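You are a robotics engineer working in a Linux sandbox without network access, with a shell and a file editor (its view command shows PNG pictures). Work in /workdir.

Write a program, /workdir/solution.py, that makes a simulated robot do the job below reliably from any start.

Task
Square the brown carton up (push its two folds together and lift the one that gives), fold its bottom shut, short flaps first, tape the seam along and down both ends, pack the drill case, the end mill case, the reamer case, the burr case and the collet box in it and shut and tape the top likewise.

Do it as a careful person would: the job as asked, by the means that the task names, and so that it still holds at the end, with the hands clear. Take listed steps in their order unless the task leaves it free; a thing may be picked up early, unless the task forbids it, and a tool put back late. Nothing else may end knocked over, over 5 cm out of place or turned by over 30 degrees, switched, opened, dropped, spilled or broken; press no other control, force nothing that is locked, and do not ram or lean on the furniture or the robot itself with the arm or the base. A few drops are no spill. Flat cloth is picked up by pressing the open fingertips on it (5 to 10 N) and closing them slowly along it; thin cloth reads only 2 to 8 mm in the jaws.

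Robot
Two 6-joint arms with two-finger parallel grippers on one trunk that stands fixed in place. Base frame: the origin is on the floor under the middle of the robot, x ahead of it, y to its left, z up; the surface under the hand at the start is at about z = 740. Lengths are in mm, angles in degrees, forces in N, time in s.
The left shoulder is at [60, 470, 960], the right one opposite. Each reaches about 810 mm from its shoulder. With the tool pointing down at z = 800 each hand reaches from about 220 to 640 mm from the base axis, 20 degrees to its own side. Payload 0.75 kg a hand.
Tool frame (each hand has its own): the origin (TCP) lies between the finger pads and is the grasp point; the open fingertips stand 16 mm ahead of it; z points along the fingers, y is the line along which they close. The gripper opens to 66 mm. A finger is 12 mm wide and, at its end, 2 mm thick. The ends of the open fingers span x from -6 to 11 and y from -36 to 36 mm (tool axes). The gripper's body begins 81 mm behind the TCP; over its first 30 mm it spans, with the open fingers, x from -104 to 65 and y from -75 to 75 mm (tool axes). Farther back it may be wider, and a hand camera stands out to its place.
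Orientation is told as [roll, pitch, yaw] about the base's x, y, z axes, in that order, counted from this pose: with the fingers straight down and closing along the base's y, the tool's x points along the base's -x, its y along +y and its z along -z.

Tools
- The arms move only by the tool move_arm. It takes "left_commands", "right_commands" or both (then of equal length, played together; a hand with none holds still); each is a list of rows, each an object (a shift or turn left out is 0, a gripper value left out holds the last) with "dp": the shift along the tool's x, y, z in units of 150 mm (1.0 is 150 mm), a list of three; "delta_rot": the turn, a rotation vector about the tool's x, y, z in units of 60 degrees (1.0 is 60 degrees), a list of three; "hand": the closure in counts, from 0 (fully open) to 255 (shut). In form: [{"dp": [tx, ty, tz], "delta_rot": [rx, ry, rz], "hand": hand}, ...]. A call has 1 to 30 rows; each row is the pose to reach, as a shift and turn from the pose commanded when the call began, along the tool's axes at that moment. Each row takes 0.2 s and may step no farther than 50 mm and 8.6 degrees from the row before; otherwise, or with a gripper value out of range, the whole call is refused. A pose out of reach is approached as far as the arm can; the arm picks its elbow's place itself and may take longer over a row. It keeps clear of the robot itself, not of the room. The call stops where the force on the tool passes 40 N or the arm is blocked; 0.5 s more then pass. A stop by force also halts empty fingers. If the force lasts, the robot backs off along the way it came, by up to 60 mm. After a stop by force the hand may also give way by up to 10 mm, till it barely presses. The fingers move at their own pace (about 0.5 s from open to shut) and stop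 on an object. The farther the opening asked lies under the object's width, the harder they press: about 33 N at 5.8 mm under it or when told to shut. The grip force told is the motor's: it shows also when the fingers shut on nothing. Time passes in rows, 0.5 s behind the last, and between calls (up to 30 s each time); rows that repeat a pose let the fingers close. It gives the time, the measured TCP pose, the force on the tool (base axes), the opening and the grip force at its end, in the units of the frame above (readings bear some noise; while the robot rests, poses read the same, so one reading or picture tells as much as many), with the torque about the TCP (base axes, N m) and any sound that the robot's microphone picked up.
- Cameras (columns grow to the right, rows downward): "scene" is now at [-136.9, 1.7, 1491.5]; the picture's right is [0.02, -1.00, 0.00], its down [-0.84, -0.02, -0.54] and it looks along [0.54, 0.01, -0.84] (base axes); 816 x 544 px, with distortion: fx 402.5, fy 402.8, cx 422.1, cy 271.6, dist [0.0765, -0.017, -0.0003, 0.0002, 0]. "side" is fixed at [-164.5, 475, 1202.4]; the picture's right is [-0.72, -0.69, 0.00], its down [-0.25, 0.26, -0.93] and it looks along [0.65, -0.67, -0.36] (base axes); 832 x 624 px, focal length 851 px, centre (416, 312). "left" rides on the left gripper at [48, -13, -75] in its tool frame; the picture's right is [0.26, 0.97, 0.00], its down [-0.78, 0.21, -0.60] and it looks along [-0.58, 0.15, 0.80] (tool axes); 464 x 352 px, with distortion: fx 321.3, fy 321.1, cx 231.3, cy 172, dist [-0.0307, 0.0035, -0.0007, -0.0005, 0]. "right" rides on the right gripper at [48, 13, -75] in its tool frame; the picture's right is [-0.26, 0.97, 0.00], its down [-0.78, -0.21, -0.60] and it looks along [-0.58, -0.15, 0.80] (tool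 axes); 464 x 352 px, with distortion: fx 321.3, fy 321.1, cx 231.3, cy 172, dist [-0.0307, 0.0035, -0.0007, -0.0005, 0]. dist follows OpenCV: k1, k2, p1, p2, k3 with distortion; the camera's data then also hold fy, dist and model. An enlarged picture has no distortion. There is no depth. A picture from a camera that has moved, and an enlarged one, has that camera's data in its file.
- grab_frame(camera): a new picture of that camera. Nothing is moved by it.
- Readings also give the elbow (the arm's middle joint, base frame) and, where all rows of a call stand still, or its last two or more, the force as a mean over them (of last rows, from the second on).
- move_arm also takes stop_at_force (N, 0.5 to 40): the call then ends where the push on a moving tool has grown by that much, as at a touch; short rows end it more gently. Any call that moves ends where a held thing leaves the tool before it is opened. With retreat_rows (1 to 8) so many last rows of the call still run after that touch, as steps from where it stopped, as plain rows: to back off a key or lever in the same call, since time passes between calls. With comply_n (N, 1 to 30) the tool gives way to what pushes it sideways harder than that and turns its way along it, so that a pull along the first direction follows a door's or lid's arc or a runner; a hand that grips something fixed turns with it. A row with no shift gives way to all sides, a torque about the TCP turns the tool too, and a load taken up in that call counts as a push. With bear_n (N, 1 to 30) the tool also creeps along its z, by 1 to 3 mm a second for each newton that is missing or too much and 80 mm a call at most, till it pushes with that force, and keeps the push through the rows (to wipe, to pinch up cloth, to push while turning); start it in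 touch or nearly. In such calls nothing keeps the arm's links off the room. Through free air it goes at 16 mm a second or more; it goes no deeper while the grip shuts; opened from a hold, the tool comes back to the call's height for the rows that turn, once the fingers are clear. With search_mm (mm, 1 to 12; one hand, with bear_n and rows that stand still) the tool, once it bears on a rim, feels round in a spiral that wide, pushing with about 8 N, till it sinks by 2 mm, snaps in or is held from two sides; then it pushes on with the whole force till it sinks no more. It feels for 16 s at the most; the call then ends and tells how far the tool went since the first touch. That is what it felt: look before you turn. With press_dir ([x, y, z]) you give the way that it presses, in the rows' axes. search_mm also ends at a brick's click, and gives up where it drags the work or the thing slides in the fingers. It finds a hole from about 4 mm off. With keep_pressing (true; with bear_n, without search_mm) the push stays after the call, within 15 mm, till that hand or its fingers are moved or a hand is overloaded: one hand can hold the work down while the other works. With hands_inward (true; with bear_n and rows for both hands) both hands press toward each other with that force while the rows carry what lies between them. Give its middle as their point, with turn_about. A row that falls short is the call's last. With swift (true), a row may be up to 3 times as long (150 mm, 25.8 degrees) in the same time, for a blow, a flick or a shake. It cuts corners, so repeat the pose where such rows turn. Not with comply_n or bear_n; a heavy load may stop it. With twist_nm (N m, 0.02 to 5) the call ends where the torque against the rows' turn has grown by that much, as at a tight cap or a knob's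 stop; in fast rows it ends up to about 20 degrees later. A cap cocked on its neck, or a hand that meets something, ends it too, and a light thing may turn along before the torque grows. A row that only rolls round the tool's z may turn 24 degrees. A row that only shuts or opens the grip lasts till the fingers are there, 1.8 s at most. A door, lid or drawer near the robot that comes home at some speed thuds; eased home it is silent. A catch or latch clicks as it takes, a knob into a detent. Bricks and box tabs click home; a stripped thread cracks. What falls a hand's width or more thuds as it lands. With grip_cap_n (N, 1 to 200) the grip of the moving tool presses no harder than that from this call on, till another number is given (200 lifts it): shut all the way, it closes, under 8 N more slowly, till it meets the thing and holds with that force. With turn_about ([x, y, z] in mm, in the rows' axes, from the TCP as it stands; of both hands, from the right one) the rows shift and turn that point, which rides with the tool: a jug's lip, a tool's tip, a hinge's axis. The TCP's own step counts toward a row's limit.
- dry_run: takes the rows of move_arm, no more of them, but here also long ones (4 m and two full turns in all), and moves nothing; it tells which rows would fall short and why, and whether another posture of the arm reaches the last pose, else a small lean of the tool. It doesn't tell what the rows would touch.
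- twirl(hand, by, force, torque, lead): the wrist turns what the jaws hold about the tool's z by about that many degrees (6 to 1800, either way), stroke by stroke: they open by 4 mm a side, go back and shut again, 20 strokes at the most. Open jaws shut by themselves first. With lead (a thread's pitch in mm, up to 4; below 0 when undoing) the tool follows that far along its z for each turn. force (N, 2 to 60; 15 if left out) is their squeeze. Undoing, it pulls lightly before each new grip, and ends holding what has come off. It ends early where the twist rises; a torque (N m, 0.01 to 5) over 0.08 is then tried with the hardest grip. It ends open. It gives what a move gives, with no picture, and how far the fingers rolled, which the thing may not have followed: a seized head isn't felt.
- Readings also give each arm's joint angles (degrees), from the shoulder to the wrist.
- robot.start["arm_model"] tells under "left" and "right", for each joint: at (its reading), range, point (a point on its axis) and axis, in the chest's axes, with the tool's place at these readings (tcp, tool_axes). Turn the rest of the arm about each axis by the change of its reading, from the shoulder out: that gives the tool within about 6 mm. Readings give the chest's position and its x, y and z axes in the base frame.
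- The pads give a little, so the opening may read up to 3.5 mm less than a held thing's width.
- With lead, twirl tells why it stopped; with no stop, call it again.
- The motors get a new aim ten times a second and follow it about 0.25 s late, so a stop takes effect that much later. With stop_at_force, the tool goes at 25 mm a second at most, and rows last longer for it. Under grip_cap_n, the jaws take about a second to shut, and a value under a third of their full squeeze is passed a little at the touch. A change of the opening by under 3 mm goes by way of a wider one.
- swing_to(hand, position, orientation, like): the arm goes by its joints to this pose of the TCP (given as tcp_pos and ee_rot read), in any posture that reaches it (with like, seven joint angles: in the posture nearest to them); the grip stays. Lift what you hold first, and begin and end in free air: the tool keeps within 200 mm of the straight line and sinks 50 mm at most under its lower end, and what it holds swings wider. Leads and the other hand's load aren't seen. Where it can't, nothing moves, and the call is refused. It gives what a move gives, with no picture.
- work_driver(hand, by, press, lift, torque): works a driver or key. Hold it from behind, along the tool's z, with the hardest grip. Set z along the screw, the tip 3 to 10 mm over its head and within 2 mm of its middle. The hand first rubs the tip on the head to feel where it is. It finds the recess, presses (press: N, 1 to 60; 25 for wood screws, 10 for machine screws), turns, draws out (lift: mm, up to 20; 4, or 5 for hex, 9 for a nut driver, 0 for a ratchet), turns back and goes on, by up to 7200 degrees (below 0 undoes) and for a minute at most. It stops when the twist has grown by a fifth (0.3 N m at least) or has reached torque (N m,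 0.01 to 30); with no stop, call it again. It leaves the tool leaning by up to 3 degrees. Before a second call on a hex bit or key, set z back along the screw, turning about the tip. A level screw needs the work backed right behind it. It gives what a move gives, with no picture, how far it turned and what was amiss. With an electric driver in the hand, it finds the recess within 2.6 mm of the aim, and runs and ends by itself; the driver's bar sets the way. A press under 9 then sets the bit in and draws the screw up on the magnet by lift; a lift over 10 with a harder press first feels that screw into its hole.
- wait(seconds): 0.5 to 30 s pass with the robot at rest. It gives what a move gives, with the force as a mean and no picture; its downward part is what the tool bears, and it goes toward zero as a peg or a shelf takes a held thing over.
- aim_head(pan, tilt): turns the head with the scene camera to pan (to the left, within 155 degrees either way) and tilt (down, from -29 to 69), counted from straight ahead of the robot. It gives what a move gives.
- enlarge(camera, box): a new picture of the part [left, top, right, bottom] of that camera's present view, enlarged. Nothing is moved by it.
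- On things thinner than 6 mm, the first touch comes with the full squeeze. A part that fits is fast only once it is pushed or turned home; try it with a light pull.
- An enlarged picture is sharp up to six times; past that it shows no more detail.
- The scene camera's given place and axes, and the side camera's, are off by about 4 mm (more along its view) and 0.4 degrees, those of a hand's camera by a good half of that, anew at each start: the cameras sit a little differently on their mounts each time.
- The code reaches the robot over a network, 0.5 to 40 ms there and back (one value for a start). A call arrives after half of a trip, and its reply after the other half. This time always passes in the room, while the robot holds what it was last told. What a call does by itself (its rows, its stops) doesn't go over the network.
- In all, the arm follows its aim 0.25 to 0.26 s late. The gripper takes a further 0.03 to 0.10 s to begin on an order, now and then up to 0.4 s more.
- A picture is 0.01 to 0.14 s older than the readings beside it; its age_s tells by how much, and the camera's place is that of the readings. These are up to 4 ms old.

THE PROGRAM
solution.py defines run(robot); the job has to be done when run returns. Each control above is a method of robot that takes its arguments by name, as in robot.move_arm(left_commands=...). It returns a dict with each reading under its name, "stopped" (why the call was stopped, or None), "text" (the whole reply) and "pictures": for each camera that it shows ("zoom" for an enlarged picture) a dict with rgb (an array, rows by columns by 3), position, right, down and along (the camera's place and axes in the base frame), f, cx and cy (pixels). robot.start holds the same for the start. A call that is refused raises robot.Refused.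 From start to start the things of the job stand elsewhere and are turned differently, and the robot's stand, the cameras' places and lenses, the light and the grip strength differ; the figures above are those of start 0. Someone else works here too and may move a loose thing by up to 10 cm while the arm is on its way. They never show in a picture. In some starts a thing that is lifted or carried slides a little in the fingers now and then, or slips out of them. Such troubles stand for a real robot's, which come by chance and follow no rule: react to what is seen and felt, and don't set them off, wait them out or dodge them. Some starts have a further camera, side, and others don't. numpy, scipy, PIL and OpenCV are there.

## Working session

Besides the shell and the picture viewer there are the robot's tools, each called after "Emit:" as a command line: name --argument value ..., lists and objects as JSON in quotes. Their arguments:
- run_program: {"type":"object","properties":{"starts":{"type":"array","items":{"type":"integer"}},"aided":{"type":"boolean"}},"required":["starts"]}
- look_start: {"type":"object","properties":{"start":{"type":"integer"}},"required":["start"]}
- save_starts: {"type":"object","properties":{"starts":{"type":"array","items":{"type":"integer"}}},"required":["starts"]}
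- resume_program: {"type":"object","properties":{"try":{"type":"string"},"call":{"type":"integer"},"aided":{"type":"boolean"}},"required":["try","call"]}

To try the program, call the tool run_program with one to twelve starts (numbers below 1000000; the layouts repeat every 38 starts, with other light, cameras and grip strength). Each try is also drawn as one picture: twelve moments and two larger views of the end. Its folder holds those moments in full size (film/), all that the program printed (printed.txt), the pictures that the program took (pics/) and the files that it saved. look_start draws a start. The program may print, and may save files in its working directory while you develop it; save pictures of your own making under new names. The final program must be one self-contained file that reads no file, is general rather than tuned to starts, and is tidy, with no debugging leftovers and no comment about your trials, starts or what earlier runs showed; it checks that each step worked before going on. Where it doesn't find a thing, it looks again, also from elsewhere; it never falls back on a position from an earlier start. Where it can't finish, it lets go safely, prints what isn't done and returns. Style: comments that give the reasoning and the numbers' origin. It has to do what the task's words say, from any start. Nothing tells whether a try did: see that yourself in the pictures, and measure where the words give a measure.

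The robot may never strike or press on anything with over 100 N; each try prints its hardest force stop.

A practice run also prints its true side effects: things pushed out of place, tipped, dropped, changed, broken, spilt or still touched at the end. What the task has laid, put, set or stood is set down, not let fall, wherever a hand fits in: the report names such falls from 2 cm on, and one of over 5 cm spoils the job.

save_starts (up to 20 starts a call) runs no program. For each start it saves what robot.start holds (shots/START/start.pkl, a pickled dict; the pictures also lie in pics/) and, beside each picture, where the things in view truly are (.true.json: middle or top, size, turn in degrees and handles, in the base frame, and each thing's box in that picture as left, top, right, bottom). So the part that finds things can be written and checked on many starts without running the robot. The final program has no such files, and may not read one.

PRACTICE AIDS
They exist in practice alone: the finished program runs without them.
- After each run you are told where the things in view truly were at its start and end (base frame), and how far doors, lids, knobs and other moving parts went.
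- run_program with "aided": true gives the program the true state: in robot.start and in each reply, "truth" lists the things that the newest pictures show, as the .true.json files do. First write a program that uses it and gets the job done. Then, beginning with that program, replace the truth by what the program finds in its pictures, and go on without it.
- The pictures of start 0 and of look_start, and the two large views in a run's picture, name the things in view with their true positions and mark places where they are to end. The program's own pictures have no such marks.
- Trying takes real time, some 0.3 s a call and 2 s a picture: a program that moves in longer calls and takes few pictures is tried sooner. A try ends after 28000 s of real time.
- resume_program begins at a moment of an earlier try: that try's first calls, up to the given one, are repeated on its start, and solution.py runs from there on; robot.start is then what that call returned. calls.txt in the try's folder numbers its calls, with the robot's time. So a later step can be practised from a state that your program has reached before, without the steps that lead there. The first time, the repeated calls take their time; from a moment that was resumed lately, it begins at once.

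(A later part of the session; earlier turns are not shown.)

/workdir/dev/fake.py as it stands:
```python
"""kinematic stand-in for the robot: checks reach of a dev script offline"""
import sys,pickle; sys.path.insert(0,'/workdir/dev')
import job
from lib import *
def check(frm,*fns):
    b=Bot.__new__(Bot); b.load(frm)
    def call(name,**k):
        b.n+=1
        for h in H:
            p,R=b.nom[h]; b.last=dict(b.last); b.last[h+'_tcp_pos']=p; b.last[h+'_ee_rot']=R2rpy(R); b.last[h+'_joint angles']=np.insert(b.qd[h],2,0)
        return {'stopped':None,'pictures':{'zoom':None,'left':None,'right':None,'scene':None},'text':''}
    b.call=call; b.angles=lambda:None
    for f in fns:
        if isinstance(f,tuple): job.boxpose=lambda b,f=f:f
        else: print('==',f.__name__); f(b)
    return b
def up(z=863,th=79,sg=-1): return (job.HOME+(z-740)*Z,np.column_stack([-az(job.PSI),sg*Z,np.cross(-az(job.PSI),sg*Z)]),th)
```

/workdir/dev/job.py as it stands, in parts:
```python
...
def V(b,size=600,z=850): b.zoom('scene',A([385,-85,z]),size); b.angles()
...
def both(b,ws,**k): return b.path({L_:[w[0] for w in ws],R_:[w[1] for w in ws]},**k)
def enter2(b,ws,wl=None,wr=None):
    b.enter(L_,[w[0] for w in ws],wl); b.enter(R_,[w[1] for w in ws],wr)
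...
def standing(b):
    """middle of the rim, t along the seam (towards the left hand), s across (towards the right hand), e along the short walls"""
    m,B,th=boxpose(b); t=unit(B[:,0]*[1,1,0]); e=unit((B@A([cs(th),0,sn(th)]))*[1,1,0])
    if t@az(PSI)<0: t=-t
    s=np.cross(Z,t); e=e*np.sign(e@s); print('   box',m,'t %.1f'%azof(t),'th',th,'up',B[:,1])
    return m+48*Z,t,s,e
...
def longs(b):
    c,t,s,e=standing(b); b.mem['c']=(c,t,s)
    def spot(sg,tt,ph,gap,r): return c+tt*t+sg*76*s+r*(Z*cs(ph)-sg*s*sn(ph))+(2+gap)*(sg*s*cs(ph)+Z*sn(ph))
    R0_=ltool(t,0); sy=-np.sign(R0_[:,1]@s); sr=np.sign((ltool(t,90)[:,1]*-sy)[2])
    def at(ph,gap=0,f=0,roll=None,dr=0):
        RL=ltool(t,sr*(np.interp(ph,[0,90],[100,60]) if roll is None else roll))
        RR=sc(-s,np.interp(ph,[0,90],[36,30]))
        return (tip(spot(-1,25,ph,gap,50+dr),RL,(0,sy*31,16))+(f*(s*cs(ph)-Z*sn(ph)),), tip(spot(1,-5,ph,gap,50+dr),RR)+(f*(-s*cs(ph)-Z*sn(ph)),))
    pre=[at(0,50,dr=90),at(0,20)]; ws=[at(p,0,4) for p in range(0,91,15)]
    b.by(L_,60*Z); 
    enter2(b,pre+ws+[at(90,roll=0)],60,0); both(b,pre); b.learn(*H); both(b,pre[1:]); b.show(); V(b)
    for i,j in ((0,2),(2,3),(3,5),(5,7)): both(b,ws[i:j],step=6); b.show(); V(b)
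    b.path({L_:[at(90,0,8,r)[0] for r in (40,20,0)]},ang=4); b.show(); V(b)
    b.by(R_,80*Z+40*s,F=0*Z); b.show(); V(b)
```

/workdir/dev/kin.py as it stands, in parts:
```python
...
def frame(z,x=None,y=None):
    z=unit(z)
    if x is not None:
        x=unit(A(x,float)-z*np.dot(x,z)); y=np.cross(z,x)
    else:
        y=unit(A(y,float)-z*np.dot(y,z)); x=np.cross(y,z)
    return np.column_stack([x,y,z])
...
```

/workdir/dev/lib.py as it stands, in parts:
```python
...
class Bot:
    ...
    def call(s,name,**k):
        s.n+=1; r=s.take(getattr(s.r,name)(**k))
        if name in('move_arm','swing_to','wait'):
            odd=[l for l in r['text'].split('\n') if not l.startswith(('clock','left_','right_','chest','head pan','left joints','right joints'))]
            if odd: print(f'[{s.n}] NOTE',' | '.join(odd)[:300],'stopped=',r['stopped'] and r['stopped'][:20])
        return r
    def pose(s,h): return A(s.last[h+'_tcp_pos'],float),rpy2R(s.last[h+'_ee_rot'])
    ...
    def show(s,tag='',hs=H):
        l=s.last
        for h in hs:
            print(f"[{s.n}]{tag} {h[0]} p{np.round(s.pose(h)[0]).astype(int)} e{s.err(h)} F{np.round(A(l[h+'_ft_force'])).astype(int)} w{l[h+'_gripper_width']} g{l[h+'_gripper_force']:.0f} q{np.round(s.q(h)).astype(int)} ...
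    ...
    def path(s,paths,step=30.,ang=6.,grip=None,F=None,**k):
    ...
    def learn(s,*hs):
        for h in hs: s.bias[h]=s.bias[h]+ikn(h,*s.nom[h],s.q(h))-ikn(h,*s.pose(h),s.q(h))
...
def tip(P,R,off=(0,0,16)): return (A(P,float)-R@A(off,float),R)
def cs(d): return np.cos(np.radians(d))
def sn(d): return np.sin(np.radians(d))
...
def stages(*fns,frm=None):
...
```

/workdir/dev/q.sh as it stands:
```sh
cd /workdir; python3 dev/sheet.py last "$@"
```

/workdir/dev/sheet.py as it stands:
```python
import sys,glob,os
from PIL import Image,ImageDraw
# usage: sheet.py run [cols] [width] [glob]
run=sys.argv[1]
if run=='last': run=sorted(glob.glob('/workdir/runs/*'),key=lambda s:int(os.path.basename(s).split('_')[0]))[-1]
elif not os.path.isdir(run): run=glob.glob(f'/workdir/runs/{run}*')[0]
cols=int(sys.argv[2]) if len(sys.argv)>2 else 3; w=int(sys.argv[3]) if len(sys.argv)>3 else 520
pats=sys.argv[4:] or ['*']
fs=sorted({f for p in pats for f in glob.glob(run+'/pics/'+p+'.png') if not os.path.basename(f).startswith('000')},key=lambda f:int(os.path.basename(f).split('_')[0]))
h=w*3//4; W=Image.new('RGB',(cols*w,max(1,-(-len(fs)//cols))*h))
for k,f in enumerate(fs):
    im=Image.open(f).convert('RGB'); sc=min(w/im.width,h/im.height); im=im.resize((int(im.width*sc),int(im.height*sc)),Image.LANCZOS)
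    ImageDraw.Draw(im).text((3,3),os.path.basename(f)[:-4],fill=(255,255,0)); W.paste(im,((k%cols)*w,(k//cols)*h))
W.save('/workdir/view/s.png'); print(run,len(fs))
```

Emit:
resume_program --try "025_start34" --call 51 --aided true

```text
start 34: the program ran to its end; ended at 135 s after 26 calls; force stops 0; side effects: none; picture: runs/027_start34/film.png
truly, at the start (base frame, mm): brown carton middle [416.0, -64.0, 742.0], turned -77.0 degrees; drill case middle [472.0, 144.0, 751.0], turned -87.0 degrees; brown carton inside top [375.0, -74.0, 818.0], turned -77.0 degrees; end mill case middle [502.0, 323.0, 752.0], turned -127.0 degrees; reamer case middle [638.0, 231.0, 753.0], turned 14.0 degrees; burr case middle [320.0, 191.0, 750.0], turned -66.0 degrees; collet box middle [614.0, 320.0, 764.0], turned -37.0 degrees; brown carton left bottom flap middle [330.0, -58.0, 748.0], turned to 0.0 degrees (shut 90.0, open 0.0); brown carton front bottom flap middle [332.0, -84.0, 742.0], turned to 0.0 degrees (shut 90.0, open 0.0); brown carton back bottom flap middle [366.0, -230.0, 751.0], turned to 0.0 degrees (shut 90.0, open 0.0); brown carton left wall middle [411.0, -40.0, 748.0], turned to 2.0 degrees (shut 90.0, open 0.0); brown carton back wall middle [450.0, -210.0, 751.0], turned to 178.0 degrees (shut 90.0, open 0.0); brown carton left top flap middle [491.0, -21.0, 748.0], turned to 0.0 degrees (shut 90.0, open 0.0); brown carton front top flap middle [500.0, -45.0, 742.0], turned to 0.0 degrees (shut 90.0, open 0.0); brown carton back top flap middle [534.0, -191.0, 751.0], turned to 0.0 degrees (shut 90.0, open 0.0)
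truly, at the end (base frame, mm): brown carton middle [337.0, -160.0, 864.0], turned -36.0 degrees; drill case middle [472.0, 144.0, 751.0], turned -87.0 degrees; brown carton inside top [382.0, -98.0, 906.0], turned -36.0 degrees; end mill case middle [502.0, 323.0, 752.0], turned -127.0 degrees; reamer case middle [638.0, 231.0, 753.0], turned 14.0 degrees; burr case middle [320.0, 191.0, 750.0], turned -66.0 degrees; collet box middle [614.0, 320.0, 764.0], turned -37.0 degrees; brown carton right bottom flap middle [440.0, -140.0, 891.0], turned to 116.4 degrees (shut 90.0, open 0.0); brown carton back bottom flap middle [434.0, -40.0, 950.0], turned to -1.1 degrees (shut 90.0, open 0.0); brown carton front bottom flap middle [336.0, -161.0, 950.0], turned to -1.4 degrees (shut 90.0, open 0.0); brown carton right wall middle [467.0, -161.0, 864.0], turned to 87.1 degrees (shut 90.0, open 0.0); brown carton left bottom flap middle [329.0, -62.0, 926.0], turned to 63.0 degrees (shut 90.0, open 0.0); brown carton back wall middle [433.0, -41.0, 864.0], turned to 92.9 degrees (shut 90.0, open 0.0); brown carton right top flap middle [467.0, -161.0, 782.0], turned to -0.0 degrees (shut 90.0, open 0.0); brown carton left wall middle [303.0, -40.0, 864.0], turned to 87.1 degrees (shut 90.0, open 0.0); brown carton back top flap middle [434.0, -41.0, 778.0], turned to -0.4 degrees (shut 90.0, open 0.0)
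truly, parts that move: brown carton left bottom flap turns from 90 (shut) to 0 (open) degrees: 0 at the start, 0 to 63.5 on the way, 63 at the end; brown carton front bottom flap turns from 90 (shut) to 0 (open) degrees: 0 at the start, -1.5 to 0 on the way, -1.4 at the end; brown carton back bottom flap turns from 90 (shut) to 0 (open) degrees: 0 at the start, -1.5 to 0 on the way, -1.1 at the end; brown carton left wall turns from 90 (shut) to 0 (open) degrees: 2 at the start, 2 to 87.4 on the way, 87.1 at the end; brown carton back wall turns from 90 (shut) to 0 (open) degrees: 178 at the start, 92.6 to 178 on the way, 92.9 at the end; brown carton left top flap turns from 90 (shut) to 0 (open) degrees: 0 at the start, 0 to 0 on the way, 0 at the end; brown carton front top flap turns from 90 (shut) to 0 (open) degrees: 0 at the start, -0.3 to 1.3 on the way, 1.3 at the end; brown carton back top flap turns from 90 (shut) to 0 (open) degrees: 0 at the start, -0.4 to 1.4 on the way, -0.4 at the end
```

```bash
cd /workdir; cat view/log.txt; sh dev/q.sh 4 400 '06[8-9]*' '0[7-9]*'
```

```text
== t
   box [383.  -90.3 864. ] t 139.3 th 87.2 up [-0. -0. -1.]
[56] r p[ 453 -147  900] e[ 2.4  1.3 11.6] F[0 2 6] w45.5 g0 q[ 39  33  72   0  73 -10] 
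   T [332.0, -144.0, 864.0] -41.0 90 bbf=-1.4 btf=1.4 bw=92.7 fbf=-1.5 ftf=-0.3 lbf=63.4 rbf=128 rtf=-0 rw=87.3 
   T [335.0, -149.0, 864.0] -41.0 90 bbf=-1.4 btf=1 bw=92.6 fbf=-1.4 lbf=63.4 lw=87.4 rbf=64.9 rtf=-0 rw=87.4 
   T [336.0, -150.0, 864.0] -41.0 90 bbf=-1.4 btf=1 bw=92.6 fbf=-1.4 ftf=0.4 lbf=63.3 rbf=126.2 rtf=-0 rw=87.4 
   T [338.0, -153.0, 864.0] -40.0 90 bbf=-1.4 btf=0.8 bw=92.6 fbf=-1.4 lbf=63.1 lw=87.4 rbf=75.3 rtf=-0 rw=87.4 
[66] NOTE stopped in row 1 (right hand): the held thing left the tool; the commanded pose is now the measured one stopped= stopped in row 1 (ri
STOP stopped in row 1 (right hand): the held thing left the tool; the commanded pose is now the measured one
[67] r p[ 454 -150  897] e[0.2 0.4 0.2] F[0 0 1] w33.2 g0 q[ 39  33  72   0  73 -10] 
   T [337.0, -154.0, 864.0] -37.0 90 bbf=-1.3 btf=0.4 bw=93.3 fbf=-1.4 ftf=0.2 lbf=63 rbf=131.9 rtf=-0 rw=86.7 
[70] NOTE stopped in row 1 (right hand): the held thing left the tool; the commanded pose is now the measured one stopped= stopped in row 1 (ri
STOP stopped in row 1 (right hand): the held thing left the tool; the commanded pose is now the measured one
[70] r p[ 457 -151  890] e[0. 0. 0.] F[-4 -2  2] w21.9 g2 q[ 39  35  71   0  74 -11] 
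   T [334.0, -154.0, 864.0] -36.0 90 bbf=-1.3 btf=0.5 bw=93.5 fbf=-1.4 ftf=0.1 lbf=63 rbf=153.1 rtf=-0 rw=86.5 
[73] NOTE stopped in row 1 (right hand): the held thing left the tool; the commanded pose is now the measured one stopped= stopped in row 1 (ri
STOP stopped in row 1 (right hand): the held thing left the tool; the commanded pose is now the measured one
[73] r p[ 459 -155  888] e[0. 0. 0.] F[-3 -2  1] w12.6 g3 q[ 38  35  72   0  73 -11] 
   T [333.0, -157.0, 864.0] -36.0 90 bbf=-1.3 btf=-0.4 bw=93.5 fbf=-1.4 ftf=1.3 lbf=63 rbf=165.5 rtf=-0 rw=86.5 
   T [337.0, -160.0, 864.0] -36.0 90 bbf=-1.1 btf=-0.4 bw=92.9 fbf=-1.4 lbf=63 lw=87.1 rbf=116.4 rtf=-0 rw=87.1 
SAVED t at call 77
/workdir/runs/027_start34 9
```

View /workdir/view/s.png

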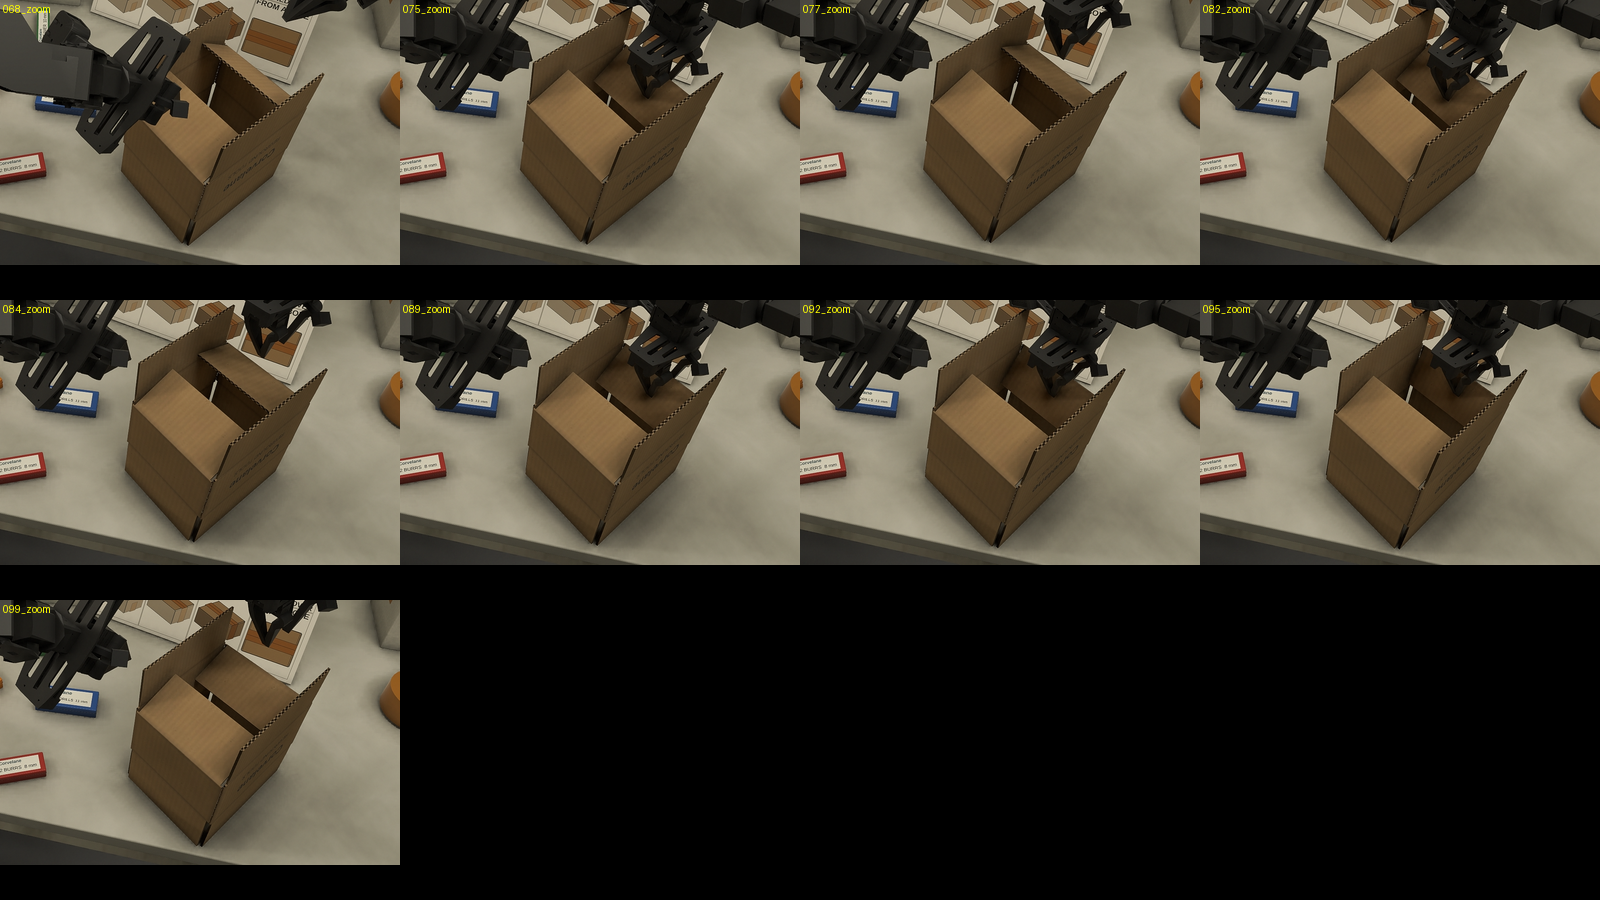

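```bash
cd /workdir; cat >> dev/job.py <<'E'
def shorts(b):
    c,t,s,e=standing(b); n=np.cross(e,Z); n*=np.sign(n@t)
    def at(inn,h,w):
        o=[]
        for sg in (1,-1):
            i=-sg*n; R=frame(i*sn(12)-Z*cs(12),x=e*sg*-1 if sg>0 else e); R=R@rot(Y,-4)
            o.append(tip(c-3*Z+sg*102*t+inn*i+h*Z,R,(0,np.sign(R[:,1]@i)*w/2,16))+(0*Z,))
        return o
    pre=[at(-40,110,56),at(-22,48,56)]; ws=[at(48*sn(p)-4*cs(p),48*cs(p),56) for p in range(0,91,15)]+[at(44,-18,56),at(36,-36,56)]
    enter2(b,pre+ws,56,56); both(b,pre); b.learn(*H); both(b,pre[1:]); b.show(); V(b)
    both(b,ws,step=8); b.show(); V(b)
    g={}
    for h in H:
        d=c[2]-3-(b.pose(h)[0][2]-16); g[h]=3.5+d/np.tan(np.radians(62)); print(h,d,g[h])
    b.path({h:[b.nom[h]] for h in H},grip=g,grip_cap_n=15); b.show(); V(b)
    b.path({h:[b.nom[h]] for h in H},grip={h:56 for h in H})
    both(b,[at(40,0,56),at(30,60,56),at(-30,110,56)],step=15); V(b)
E
cat > solution.py <<'E'
import sys; sys.path.insert(0,'/workdir/dev')
from job import *
run=stages(shorts,longs,frm='flip1')
E
cd dev; python3 -c "
from fake import *
check('flip1',up(),job.shorts,job.longs)" 2>&1 | tail -30
```

```text
== shorts
   box [385. -85. 863.] t 140.0 th 79 up [-0. -0. -1.]
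   swing left direct -328 [25. -4.] [ 77.   4. 106. 123. -36. -15.] [ 64.  15.  77.   1.  75. -77.]
[41] l p[275  22 966] e[0. 0. 0.] F[ 0 -1 -3] w60.1 g0 q[ 64  20  82   1  66 -78] 
[41] r p[ 495 -192  966] e[0. 0. 0.] F[ 2  0 -3] w0.0 g21 q[ 28  32  62  13  84 -12] 
[43] l p[311 -23 882] e[0. 0. 0.] F[ 0 -1 -3] w60.1 g0 q[ 62  36  72   2  60 -80] 
[43] r p[ 459 -147  882] e[0. 0. 0.] F[ 2  0 -3] w0.0 g21 q[34 34 75 13 68 -9] 
left 42.20928922545818 25.94307718490335
right 42.20928922545818 25.94307718490335
[45] l p[311 -23 882] e[0. 0. 0.] F[ 0 -1 -3] w60.1 g0 q[ 62  36  72   2  60 -80] 
[45] r p[ 459 -147  882] e[0. 0. 0.] F[ 2  0 -3] w0.0 g21 q[34 34 75 13 68 -9] 
== longs
   box [385. -85. 863.] t 140.0 th 79 up [-0. -0. -1.]
[55] l p[439  -2 994] e[0. 0. 0.] F[ 0 -1 -3] w60.1 g0 q[47 25 78 20 37 71] 
[55] r p[ 320 -170  974] e[0. 0. 0.] F[ 2  0 -3] w0.0 g21 q[ 49 -10 125   2  28  87] 
[57] l p[414 -29 993] e[0. 0. 0.] F[ 0 -1 -3] w60.1 g0 q[52 26 76 15 36 71] 
[57] r p[ 341 -145  973] e[0. 0. 0.] F[ 2  0 -3] w0.0 g21 q[ 49  -3 118   1  30  88] 
[59] l p[403 -40 988] e[0. 0. 0.] F[ 0 -1 -3] w60.1 g0 q[54 27 76 14 35 67] 
[59] r p[ 349 -135  969] e[0. 0. 0.] F[ 2  0 -3] w0.0 g21 q[ 49   0 115   1  31  88] 
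[61] l p[384 -57 970] e[0. 0. 0.] F[ 0 -1 -3] w60.1 g0 q[57 28 77 11 32 58] 
[61] r p[ 362 -121  951] e[0. 0. 0.] F[ 2  0 -3] w0.0 g21 q[ 49   5 111   1  32  88] 
[63] l p[372 -63 943] e[0. 0. 0.] F[ 0 -1 -3] w60.1 g0 q[58 30 80 10 28 46] 
[63] r p[ 367 -114  927] e[0. 0. 0.] F[ 2  0 -3] w0.0 g21 q[ 49   9 110   1  31  88] 
[65] l p[350 -52 925] e[0. 0. 0.] F[ 0 -1 -3] w60.1 g0 q[ 60  27  88  10  22 -13] 
[65] r p[ 367 -114  927] e[0. 0. 0.] F[ 2  0 -3] w0.0 g21 q[ 49   9 110   1  31  88] 
[67] l p[350 -52 925] e[0. 0. 0.] F[ 0 -1 -3] w60.1 g0 q[ 60  27  88  10  22 -13] 
[67] r p[ 341 -145 1007] e[0. 0. 0.] F[ 2  0 -3] w0.0 g21 q[ 49  -3 110   1  44  88] 
```

Emit:
resume_program --try "025_start34" --call 36 --aided true

```text
start 34: the program ran to its end; ended at 117 s after 32 calls; force stops 0; side effects: pk carton back bottom is still touched; picture: runs/028_start34/film.png
truly, at the start (base frame, mm): brown carton middle [416.0, -64.0, 742.0], turned -77.0 degrees; drill case middle [472.0, 144.0, 751.0], turned -87.0 degrees; brown carton inside top [375.0, -74.0, 818.0], turned -77.0 degrees; end mill case middle [502.0, 323.0, 752.0], turned -127.0 degrees; reamer case middle [638.0, 231.0, 753.0], turned 14.0 degrees; burr case middle [320.0, 191.0, 750.0], turned -66.0 degrees; collet box middle [614.0, 320.0, 764.0], turned -37.0 degrees; brown carton left bottom flap middle [330.0, -58.0, 748.0], turned to 0.0 degrees (shut 90.0, open 0.0); brown carton front bottom flap middle [332.0, -84.0, 742.0], turned to 0.0 degrees (shut 90.0, open 0.0); brown carton back bottom flap middle [366.0, -230.0, 751.0], turned to 0.0 degrees (shut 90.0, open 0.0); brown carton left wall middle [411.0, -40.0, 748.0], turned to 2.0 degrees (shut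 90.0, open 0.0); brown carton back wall middle [450.0, -210.0, 751.0], turned to 178.0 degrees (shut 90.0, open 0.0); brown carton left top flap middle [491.0, -21.0, 748.0], turned to 0.0 degrees (shut 90.0, open 0.0); brown carton front top flap middle [500.0, -45.0, 742.0], turned to 0.0 degrees (shut 90.0, open 0.0); brown carton back top flap middle [534.0, -191.0, 751.0], turned to 0.0 degrees (shut 90.0, open 0.0)
truly, at the end (base frame, mm): brown carton middle [268.0, -173.0, 876.0], turned -42.0 degrees; drill case middle [472.0, 144.0, 751.0], turned -87.0 degrees; brown carton inside top [317.0, -111.0, 915.0], turned -42.0 degrees; end mill case middle [502.0, 323.0, 752.0], turned -127.0 degrees; reamer case middle [638.0, 231.0, 753.0], turned 14.0 degrees; burr case middle [320.0, 191.0, 750.0], turned -66.0 degrees; collet box middle [614.0, 320.0, 764.0], turned -37.0 degrees; brown carton back bottom flap middle [355.0, -61.0, 953.0], turned to 23.8 degrees (shut 90.0, open 0.0); brown carton back wall middle [370.0, -57.0, 870.0], turned to 89.6 degrees (shut 90.0, open 0.0); brown carton left bottom flap middle [269.0, -68.0, 913.0], turned to 85.6 degrees (shut 90.0, open 0.0); brown carton front bottom flap middle [281.0, -146.0, 951.0], turned to 41.8 degrees (shut 90.0, open 0.0); brown carton right bottom flap middle [364.0, -153.0, 926.0], turned to 86.7 degrees (shut 90.0, open 0.0); brown carton left wall middle [244.0, -48.0, 862.0], turned to 90.4 degrees (shut 90.0, open 0.0); brown carton right wall middle [395.0, -182.0, 884.0], turned to 90.4 degrees (shut 90.0, open 0.0); brown carton back top flap middle [368.0, -74.0, 786.0], turned to 16.7 degrees (shut 90.0, open 0.0); brown carton left top flap middle [248.0, -55.0, 780.0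], turned to -0.8 degrees (shut 90.0, open 0.0)
truly, parts that move: brown carton left bottom flap turns from 90 (shut) to 0 (open) degrees: 0 at the start, 0 to 147.8 on the way, 85.6 at the end; brown carton front bottom flap turns from 90 (shut) to 0 (open) degrees: 0 at the start, -1.4 to 78.5 on the way, 41.8 at the end; brown carton back bottom flap turns from 90 (shut) to 0 (open) degrees: 0 at the start, -1.5 to 25.3 on the way, 23.8 at the end; brown carton left wall turns from 90 (shut) to 0 (open) degrees: 2 at the start, 2 to 92.6 on the way, 90.4 at the end; brown carton back wall turns from 90 (shut) to 0 (open) degrees: 178 at the start, 87.5 to 178 on the way, 89.6 at the end; brown carton left top flap turns from 90 (shut) to 0 (open) degrees: 0 at the start, -0.8 to 0 on the way, -0.8 at the end; brown carton front top flap turns from 90 (shut) to 0 (open) degrees: 0 at the start, -14.4 to 0.4 on the way, -14.4 at the end; brown carton back top flap turns from 90 (shut) to 0 (open) degrees: 0 at the start, 0 to 18.8 on the way, 16.7 at the end
```

```bash
cd /workdir; cat view/log.txt; sh dev/q.sh 4 400 '05*' '0[6-9]*'
```

```text
== shorts
   box [383.5 -87.  864. ] t 139.7 th 85.0 up [-0. -0. -1.]
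   swing left direct -330 [  25. -330.] [ 77.   4. 106. 123. -36. -15.] [ 66.  16.  76.  -0.  76. -70.]
[41] l p[271  19 966] e[ 1.9  1.3 -1.2] F[1 1 2] w56.4 g0 q[ 65  20  81   0  66 -71] 
[41] r p[ 497 -191  967] e[-0.1  0.4  0.2] F[10  5  1] w56.1 g0 q[ 28  34  59  13  87 -17] 
   T [328.0, -140.0, 864.0] -41.0 90 bbf=0 bw=95 fbf=0.1 lbf=0 ltf=0 lw=85 rbf=0 rtf=-0 rw=85 
[43] l p[312 -27 885] e[ 2.1 -2.7  2.6] F[ 5 -7  4] w56.5 g1 q[ 63  36  71   0  60 -72] 
[43] r p[ 459 -149  896] e[ 2.5  1.4 13.3] F[1 0 6] w56.3 g0 q[ 34  33  74  14  70 -15] 
   T [335.0, -143.0, 864.0] -40.0 90 bbf=-1.5 bw=92.6 fbf=-1.4 lbf=130.5 ltf=0 lw=87.4 rbf=120.7 rtf=-0 rw=87.4 
left 39.60000000000002 24.55569349379457
right 28.899999999999977 18.866402575016725
[45] NOTE stopped in row 1 (left hand): the held thing left the tool; the commanded pose is now the measured one stopped= stopped in row 1 (le
STOP stopped in row 1 (left hand): the held thing left the tool; the commanded pose is now the measured one
[45] l p[308 -27 884] e[0. 0. 0.] F[0 0 2] w28.4 g1 q[ 63  36  71   0  60 -73] 
[45] r p[ 457 -149  890] e[0. 0. 0.] F[-3 -2 -1] w18.2 g5 q[ 34  33  75  14  70 -15] 
   T [330.0, -143.0, 864.0] -39.0 90 bbf=-1.4 bw=94 fbf=-1.4 lbf=147.8 ltf=0 lw=86 rbf=154.3 rtf=-0 rw=86 
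   T [329.0, -141.0, 864.0] -40.0 90 bbf=-1.4 bw=92.6 fbf=-1.4 lbf=81.3 ltf=0 lw=87.4 rbf=90 rtf=-0 rw=87.4 
SAVED shorts at call 49
== longs
   box [380.6 -84.5 864. ] t 140.0 th 87.4 up [ 0.  0. -1.]
[55] l p[434  -2 993] e[-0.2 -0.7 -1.5] F[ 1 -1  3] w60.2 g0 q[48 25 79 20 37 71] 
[55] r p[ 316 -169  972] e[ 0.1  1.3 -3. ] F[1 1 2] w0.0 g0 q[ 50 -10 126   1  28  88] 
   T [329.0, -141.0, 864.0] -40.0 90 bbf=-1.4 btf=1 bw=92.6 fbf=-1.4 ftf=-0.2 lbf=81.3 lw=87.4 rbf=90 rw=87.4 
[57] l p[418 -22 992] e[ 8.7  6.2 -1.8] F[ 0 10  1] w60.0 g0 q[51 26 77 15 36 70] 
[57] r p[ 337 -144  975] e[0.1 0.5 1. ] F[-6 -9  1] w0.0 g0 q[ 49  -4 119   1  30  88] 
   T [331.0, -144.0, 864.0] -36.0 90 bbf=12.3 btf=2.3 bw=90.7 fbf=15.9 ftf=-0.1 lbf=81.9 lw=89.4 rbf=82 rw=89.3 
[59] l p[419 -26 988] e[20.1 13.5 -1.1] F[3 9 3] w60.0 g0 q[52 26 77 13 36 67] 
[59] r p[ 345 -134  973] e[0.  0.7 3.6] F[ -8 -10   7] w0.0 g0 q[ 49  -1 116   2  31  88] 
   T [335.0, -138.0, 864.0] -36.0 90 bbf=20.8 btf=7 bw=90.1 fbf=21.7 ftf=-3 lbf=82.3 lw=89.9 rbf=82.2 rw=89.9 
[61] l p[431 -22 974] e[51.6 34.4  3.1] F[ 7 14 11] w60.7 g1 q[51 27 78 10 32 56] 
[61] r p[ 357 -118  969] e[ 0.1  2.2 16.8] F[-14 -17  19] w0.0 g0 q[ 50   3 111   1  32  88] 
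   T [345.0, -125.0, 862.0] -36.0 91 bbf=25.3 btf=18.8 bw=90.1 fbf=26.1 ftf=-14.4 lbf=83.3 lw=89.9 rbf=83.2 rw=89.9 
[63] l p[368 -62 942] e[-0.   0.9 -2.2] F[-1  1  8] w59.5 g0 q[58 29 81 10 28 47] 
[63] r p[ 362 -113  928] e[-1.   1.1 -0.4] F[-4 -4  2] w0.0 g0 q[ 50   9 110   1  31  88] 
   T [317.0, -196.0, 864.0] -23.0 90 bbf=9.7 btf=2.3 bw=91.9 fbf=77.6 lbf=89.3 lw=88.1 rbf=88.5 rtf=-0 rw=88.1 
[65] l p[349 -54 936] e[ 3.9 -1.8 10.5] F[ 4 -9 15] w60.9 g2 q[60 26 88 10 22 -8] 
[65] r p[ 356 -107  928] e[-6.7  7.1  0. ] F[-4  0  5] w0.0 g0 q[ 51   9 110   1  31  88] 
   T [285.0, -180.0, 871.0] -37.0 91 bbf=16.2 btf=18 bw=87.6 fbf=78.5 lbf=88.5 lw=92.4 rbf=89.8 rtf=-0 rw=92.4 
[67] l p[342 -55 934] e[-3.3 -3.3  8.3] F[ 1 -3 14] w60.5 g1 q[61 26 88  9 22 -9] 
[67] r p[ 335 -143 1008] e[-1.4  1.7  0.6] F[ 2  0 -4] w0.0 g0 q[ 50  -4 110   1  44  89] 
   T [268.0, -173.0, 876.0] -42.0 92 bbf=23.8 btf=16.7 bw=89.6 fbf=41.8 lbf=85.6 ltf=-0.8 lw=90.4 rbf=86.7 rw=90.4 
SAVED longs at call 68
/workdir/runs/028_start34 11
```

View /workdir/view/s.png

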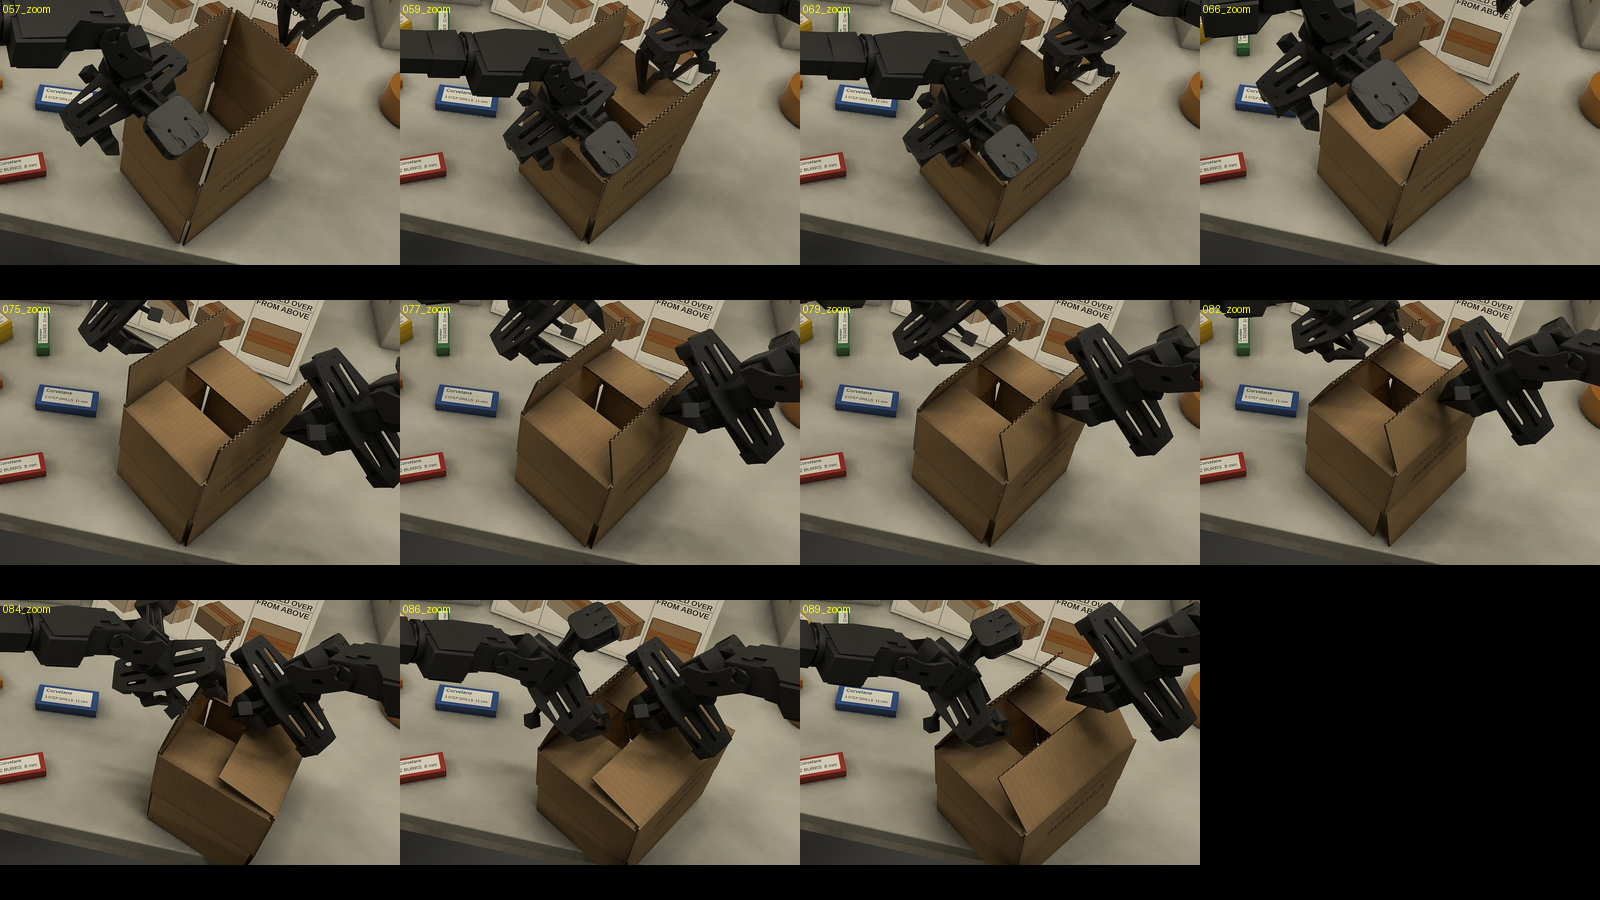

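```bash
cd /workdir; python3 - <<'E'
s=open('dev/job.py').read()
old=s[s.rindex("    g={}\n"):s.rindex("    b.path({h:[b.nom[h]] for h in H},grip={h:56")]
new="""    for k in range(2):
        g={}
        for h in H:
            d=c[2]-3-(b.pose(h)[0][2]-16); g[h]=3.5+d/np.tan(np.radians(71)); print(h,d,g[h])
        b.path({h:[b.nom[h]]*3 for h in H},grip=g,grip_cap_n=15); b.show(); V(b)
"""
s=s.replace(old,new)
s=s.replace("ws=[at(p,0,4) for p in range(0,91,15)]","ws=[at(p,0,np.interp(p,[0,15,90],[2,7,7])) for p in range(0,91,15)]")
s=s.replace("both(b,[at(40,0,56),at(30,60,56),at(-30,110,56)],step=15); V(b)","both(b,[at(40,0,56),at(30,60,56),at(-30,110,56)],step=15); V(b); b.call('wait',seconds=10); V(b)")
open('dev/job.py','w').write(s)
E
```

```text
(no output)
```

Emit:
resume_program --try "025_start34" --call 36 --aided true

```text
start 34: the program ran to its end; ended at 130 s after 36 calls; force stops 0; side effects: pk carton back bottom is still touched; pk carton front bottom is still touched; picture: runs/029_start34/film.png
truly, at the start (base frame, mm): brown carton middle [416.0, -64.0, 742.0], turned -77.0 degrees; drill case middle [472.0, 144.0, 751.0], turned -87.0 degrees; brown carton inside top [375.0, -74.0, 818.0], turned -77.0 degrees; end mill case middle [502.0, 323.0, 752.0], turned -127.0 degrees; reamer case middle [638.0, 231.0, 753.0], turned 14.0 degrees; burr case middle [320.0, 191.0, 750.0], turned -66.0 degrees; collet box middle [614.0, 320.0, 764.0], turned -37.0 degrees; brown carton left bottom flap middle [330.0, -58.0, 748.0], turned to 0.0 degrees (shut 90.0, open 0.0); brown carton front bottom flap middle [332.0, -84.0, 742.0], turned to 0.0 degrees (shut 90.0, open 0.0); brown carton back bottom flap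 middle [366.0, -230.0, 751.0], turned to 0.0 degrees (shut 90.0, open 0.0); brown carton left wall middle [411.0, -40.0, 748.0], turned to 2.0 degrees (shut 90.0, open 0.0); brown carton back wall middle [450.0, -210.0, 751.0], turned to 178.0 degrees (shut 90.0, open 0.0); brown carton left top flap middle [491.0, -21.0, 748.0], turned to 0.0 degrees (shut 90.0, open 0.0); brown carton front top flap middle [500.0, -45.0, 742.0], turned to 0.0 degrees (shut 90.0, open 0.0); brown carton back top flap middle [534.0, -191.0, 751.0], turned to 0.0 degrees (shut 90.0, open 0.0)
truly, at the end (base frame, mm): brown carton middle [327.0, -141.0, 864.0], turned -36.0 degrees; drill case middle [472.0, 144.0, 751.0], turned -87.0 degrees; brown carton inside top [373.0, -79.0, 906.0], turned -36.0 degrees; end mill case middle [502.0, 323.0, 752.0], turned -127.0 degrees; reamer case middle [638.0, 231.0, 753.0], turned 14.0 degrees; burr case middle [320.0, 191.0, 750.0], turned -66.0 degrees; collet box middle [614.0, 320.0, 764.0], turned -37.0 degrees; brown carton left bottom flap middle [322.0, -43.0, 907.0], turned to 91.2 degrees (shut 90.0, open 0.0); brown carton front bottom flap middle [350.0, -110.0, 912.0], turned to 90.0 degrees (shut 90.0, open 0.0); brown carton back bottom flap middle [398.0, -49.0, 912.0], turned to 90.4 degrees (shut 90.0, open 0.0); brown carton left wall middle [292.0, -19.0, 864.0], turned to 88.9 degrees (shut 90.0, open 0.0); brown carton right bottom flap middle [426.0, -117.0, 908.0], turned to 90.9 degrees (shut 90.0, open 0.0); brown carton back wall middle [420.0, -19.0, 864.0], turned to 91.1 degrees (shut 90.0, open 0.0); brown carton left top flap middle [292.0, -19.0, 781.0], turned to 0.0 degrees (shut 90.0, open 0.0); brown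 carton right wall middle [456.0, -140.0, 864.0], turned to 88.9 degrees (shut 90.0, open 0.0); brown carton front top flap middle [327.0, -141.0, 778.0], turned to -0.8 degrees (shut 90.0, open 0.0)
truly, parts that move: brown carton left bottom flap turns from 90 (shut) to 0 (open) degrees: 0 at the start, 0 to 160.4 on the way, 91.2 at the end; brown carton front bottom flap turns from 90 (shut) to 0 (open) degrees: 0 at the start, -1.5 to 90.4 on the way, 90 at the end; brown carton back bottom flap turns from 90 (shut) to 0 (open) degrees: 0 at the start, -1.4 to 90.4 on the way, 90.4 at the end; brown carton left wall turns from 90 (shut) to 0 (open) degrees: 2 at the start, 2 to 89 on the way, 88.9 at the end; brown carton back wall turns from 90 (shut) to 0 (open) degrees: 178 at the start, 91 to 178 on the way, 91.1 at the end; brown carton left top flap turns from 90 (shut) to 0 (open) degrees: 0 at the start, 0 to 0 on the way, 0 at the end; brown carton front top flap turns from 90 (shut) to 0 (open) degrees: 0 at the start, -1.1 to 0.1 on the way, -0.8 at the end; brown carton back top flap turns from 90 (shut) to 0 (open) degrees: 0 at the start, 0 to 0.9 on the way, 0.9 at the end
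```

```bash
cd /workdir; cat view/log.txt; sh dev/q.sh 4 400 '0[7-9]*'
```

```text
== shorts
   box [383.5 -87.  864. ] t 139.7 th 85.0 up [-0. -0. -1.]
   swing left direct -330 [  25. -330.] [ 77.   4. 106. 123. -36. -15.] [ 66.  16.  76.  -0.  76. -70.]
[41] l p[271  18 967] e[ 1.3  0.9 -0.2] F[0 0 2] w56.4 g0 q[ 65  20  81   0  66 -71] 
[41] r p[ 498 -192  964] e[ 0.5 -1.1 -3.1] F[ 4  2 -2] w56.1 g0 q[ 28  34  59  12  87 -17] 
   T [328.0, -140.0, 864.0] -41.0 90 bbf=0 bw=95 fbf=0.1 lbf=0 ltf=0 lw=85 rbf=0 rtf=-0 rw=85 
[43] l p[313 -26 886] e[ 2.5 -2.3  3.4] F[ 4 -6  4] w56.6 g1 q[ 63  36  71   0  60 -72] 
[43] r p[ 459 -148  896] e[ 2.5  1.8 13.1] F[1 0 7] w56.4 g0 q[ 34  33  74  14  70 -15] 
   T [334.0, -142.0, 864.0] -40.0 90 bbf=-1.4 bw=92.6 fbf=-1.5 lbf=129.8 ltf=0 lw=87.4 rbf=121.4 rtf=-0 rw=87.4 
left 38.799999999999955 16.859911395639
right 29.100000000000023 13.519933546729268
[45] l p[306 -26 882] e[-4.  -2.1 -0.7] F[ 1 -3  0] w17.4 g4 q[ 64  36  72   0  60 -72] 
[45] r p[ 459 -152  889] e[ 2.7 -1.9  6.6] F[ 0 -1  3] w14.7 g5 q[ 34  34  74  14  70 -15] 
   T [330.0, -144.0, 864.0] -40.0 90 bbf=-1.4 bw=94.6 fbf=-1.5 lbf=160.4 ltf=0 lw=85.4 rbf=160.3 rtf=-0 rw=85.4 
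left 42.89999999999998 18.27165461012663
right 35.60000000000002 15.758063033112093
[47] l p[306 -26 882] e[-4.3 -1.7 -0.9] F[ 3 -5  1] w18.0 g3 q[ 64  36  72   0  60 -72] 
[47] r p[ 459 -150  889] e[ 2.3 -0.2  6.3] F[-2 -2  3] w16.2 g4 q[ 34  34  74  14  70 -15] 
   T [329.0, -143.0, 864.0] -39.0 90 bbf=-1.4 bw=95.2 fbf=-1.4 lbf=160 ltf=0 lw=84.8 rbf=158.5 rtf=-0 rw=84.8 
   T [326.0, -140.0, 864.0] -40.0 90 bbf=-1.3 bw=92.6 fbf=-1.4 lbf=101.2 ltf=0 lw=87.4 rbf=102.1 rtf=-0 rw=87.4 
   T [326.0, -140.0, 864.0] -40.0 90 bbf=-1.3 bw=92.6 fbf=-1.4 lbf=101.2 ltf=0 lw=87.4 rbf=102.1 rtf=-0 rw=87.4 
SAVED shorts at call 53
== longs
   box [378.5 -83.5 864. ] t 139.5 th 87.4 up [ 0.  0. -1.]
[59] l p[432  -2 994] e[-1.1 -1.  -0.5] F[1 1 2] w59.7 g0 q[48 24 79 21 37 70] 
[59] r p[ 314 -168  975] e[ 1.3  0.4 -0.3] F[ 0 -1  2] w0.0 g4 q[ 50 -10 126  -1  28  91] 
   T [326.0, -140.0, 864.0] -40.0 90 bbf=-1.3 btf=0.9 bw=92.6 fbf=-1.4 ftf=0 lbf=101.2 lw=87.4 rbf=102.1 rw=87.4 
[61] l p[411 -27 992] e[ 2.5  1.  -1.1] F[ 0 11  0] w59.9 g0 q[52 25 77 16 36 70] 
[61] r p[ 335 -143  973] e[ 0.8  0.5 -0.5] F[ -6 -10   0] w0.0 g4 q[ 50  -4 119   0  29  90] 
   T [327.0, -142.0, 864.0] -36.0 90 bbf=19.4 btf=0.9 bw=92.6 fbf=17.5 ftf=0 lbf=99.9 lw=87.4 rbf=100.3 rw=87.4 
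[63] l p[397 -39 987] e[ 0.  -0.3 -2.5] F[2 8 5] w60.3 g1 q[54 26 77 14 36 66] 
[63] r p[ 342 -134  969] e[-0.2 -0.1 -0.6] F[-7 -8  1] w0.0 g3 q[ 50  -1 116   0  30  90] 
   T [327.0, -142.0, 864.0] -36.0 90 bbf=35.9 btf=0.9 bw=92.6 fbf=31.2 ftf=0 lbf=99.8 lw=87.4 rbf=100.3 rw=87.4 
[65] l p[378 -54 966] e[ 0.3  1.2 -5. ] F[4 0 7] w59.3 g0 q[57 28 79 11 32 57] 
[65] r p[ 354 -118  952] e[-1.3  1.3 -0.6] F[-5 -5  4] w0.0 g4 q[ 50   5 112   0  31  90] 
   T [327.0, -141.0, 864.0] -36.0 90 bbf=66.6 bw=91.6 fbf=60.6 ftf=-0.8 lbf=91.3 lw=88.4 rbf=90.7 rtf=-0 rw=88.4 
[67] l p[366 -61 944] e[ 0.2  1.3 -0.3] F[-1  3 16] w58.9 g0 q[58 29 82 10 28 45] 
[67] r p[ 358 -112  928] e[-2.2  0.2 -0.3] F[-5 -5 10] w0.0 g4 q[ 50   9 111   0  31  91] 
   T [327.0, -142.0, 864.0] -36.0 90 bbf=90.4 bw=91.1 fbf=90.4 ftf=0.1 lbf=91.3 lw=89 rbf=90.8 rtf=-0 rw=89 
[69] l p[337 -53 928] e[-6.4 -2.9  2.6] F[ 3 -6 11] w59.8 g0 q[ 61  26  90  10  22 -14] 
[69] r p[ 359 -111  928] e[-1.5  1.6 -0.2] F[-2 -2  8] w0.0 g4 q[ 50   9 110   0  30  91] 
   T [328.0, -141.0, 864.0] -36.0 90 bbf=90.4 bw=91.1 fbf=90.4 ftf=-1.1 lbf=91.3 ltf=0 lw=88.9 rbf=90.9 rw=88.9 
[71] l p[337 -53 928] e[-6.8 -3.   2.7] F[ 2 -6 10] w59.8 g0 q[ 61  26  90  10  22 -14] 
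[71] r p[ 334 -140 1007] e[ 0.2  2.5 -0.9] F[ 1  1 -3] w0.0 g4 q[ 50  -4 110   0  43  90] 
   T [327.0, -141.0, 864.0] -36.0 90 bbf=90.4 bw=91.1 fbf=90 ftf=-0.8 lbf=91.2 ltf=0 lw=88.9 rbf=90.9 rw=88.9 
SAVED longs at call 72
/workdir/runs/029_start34 8
```

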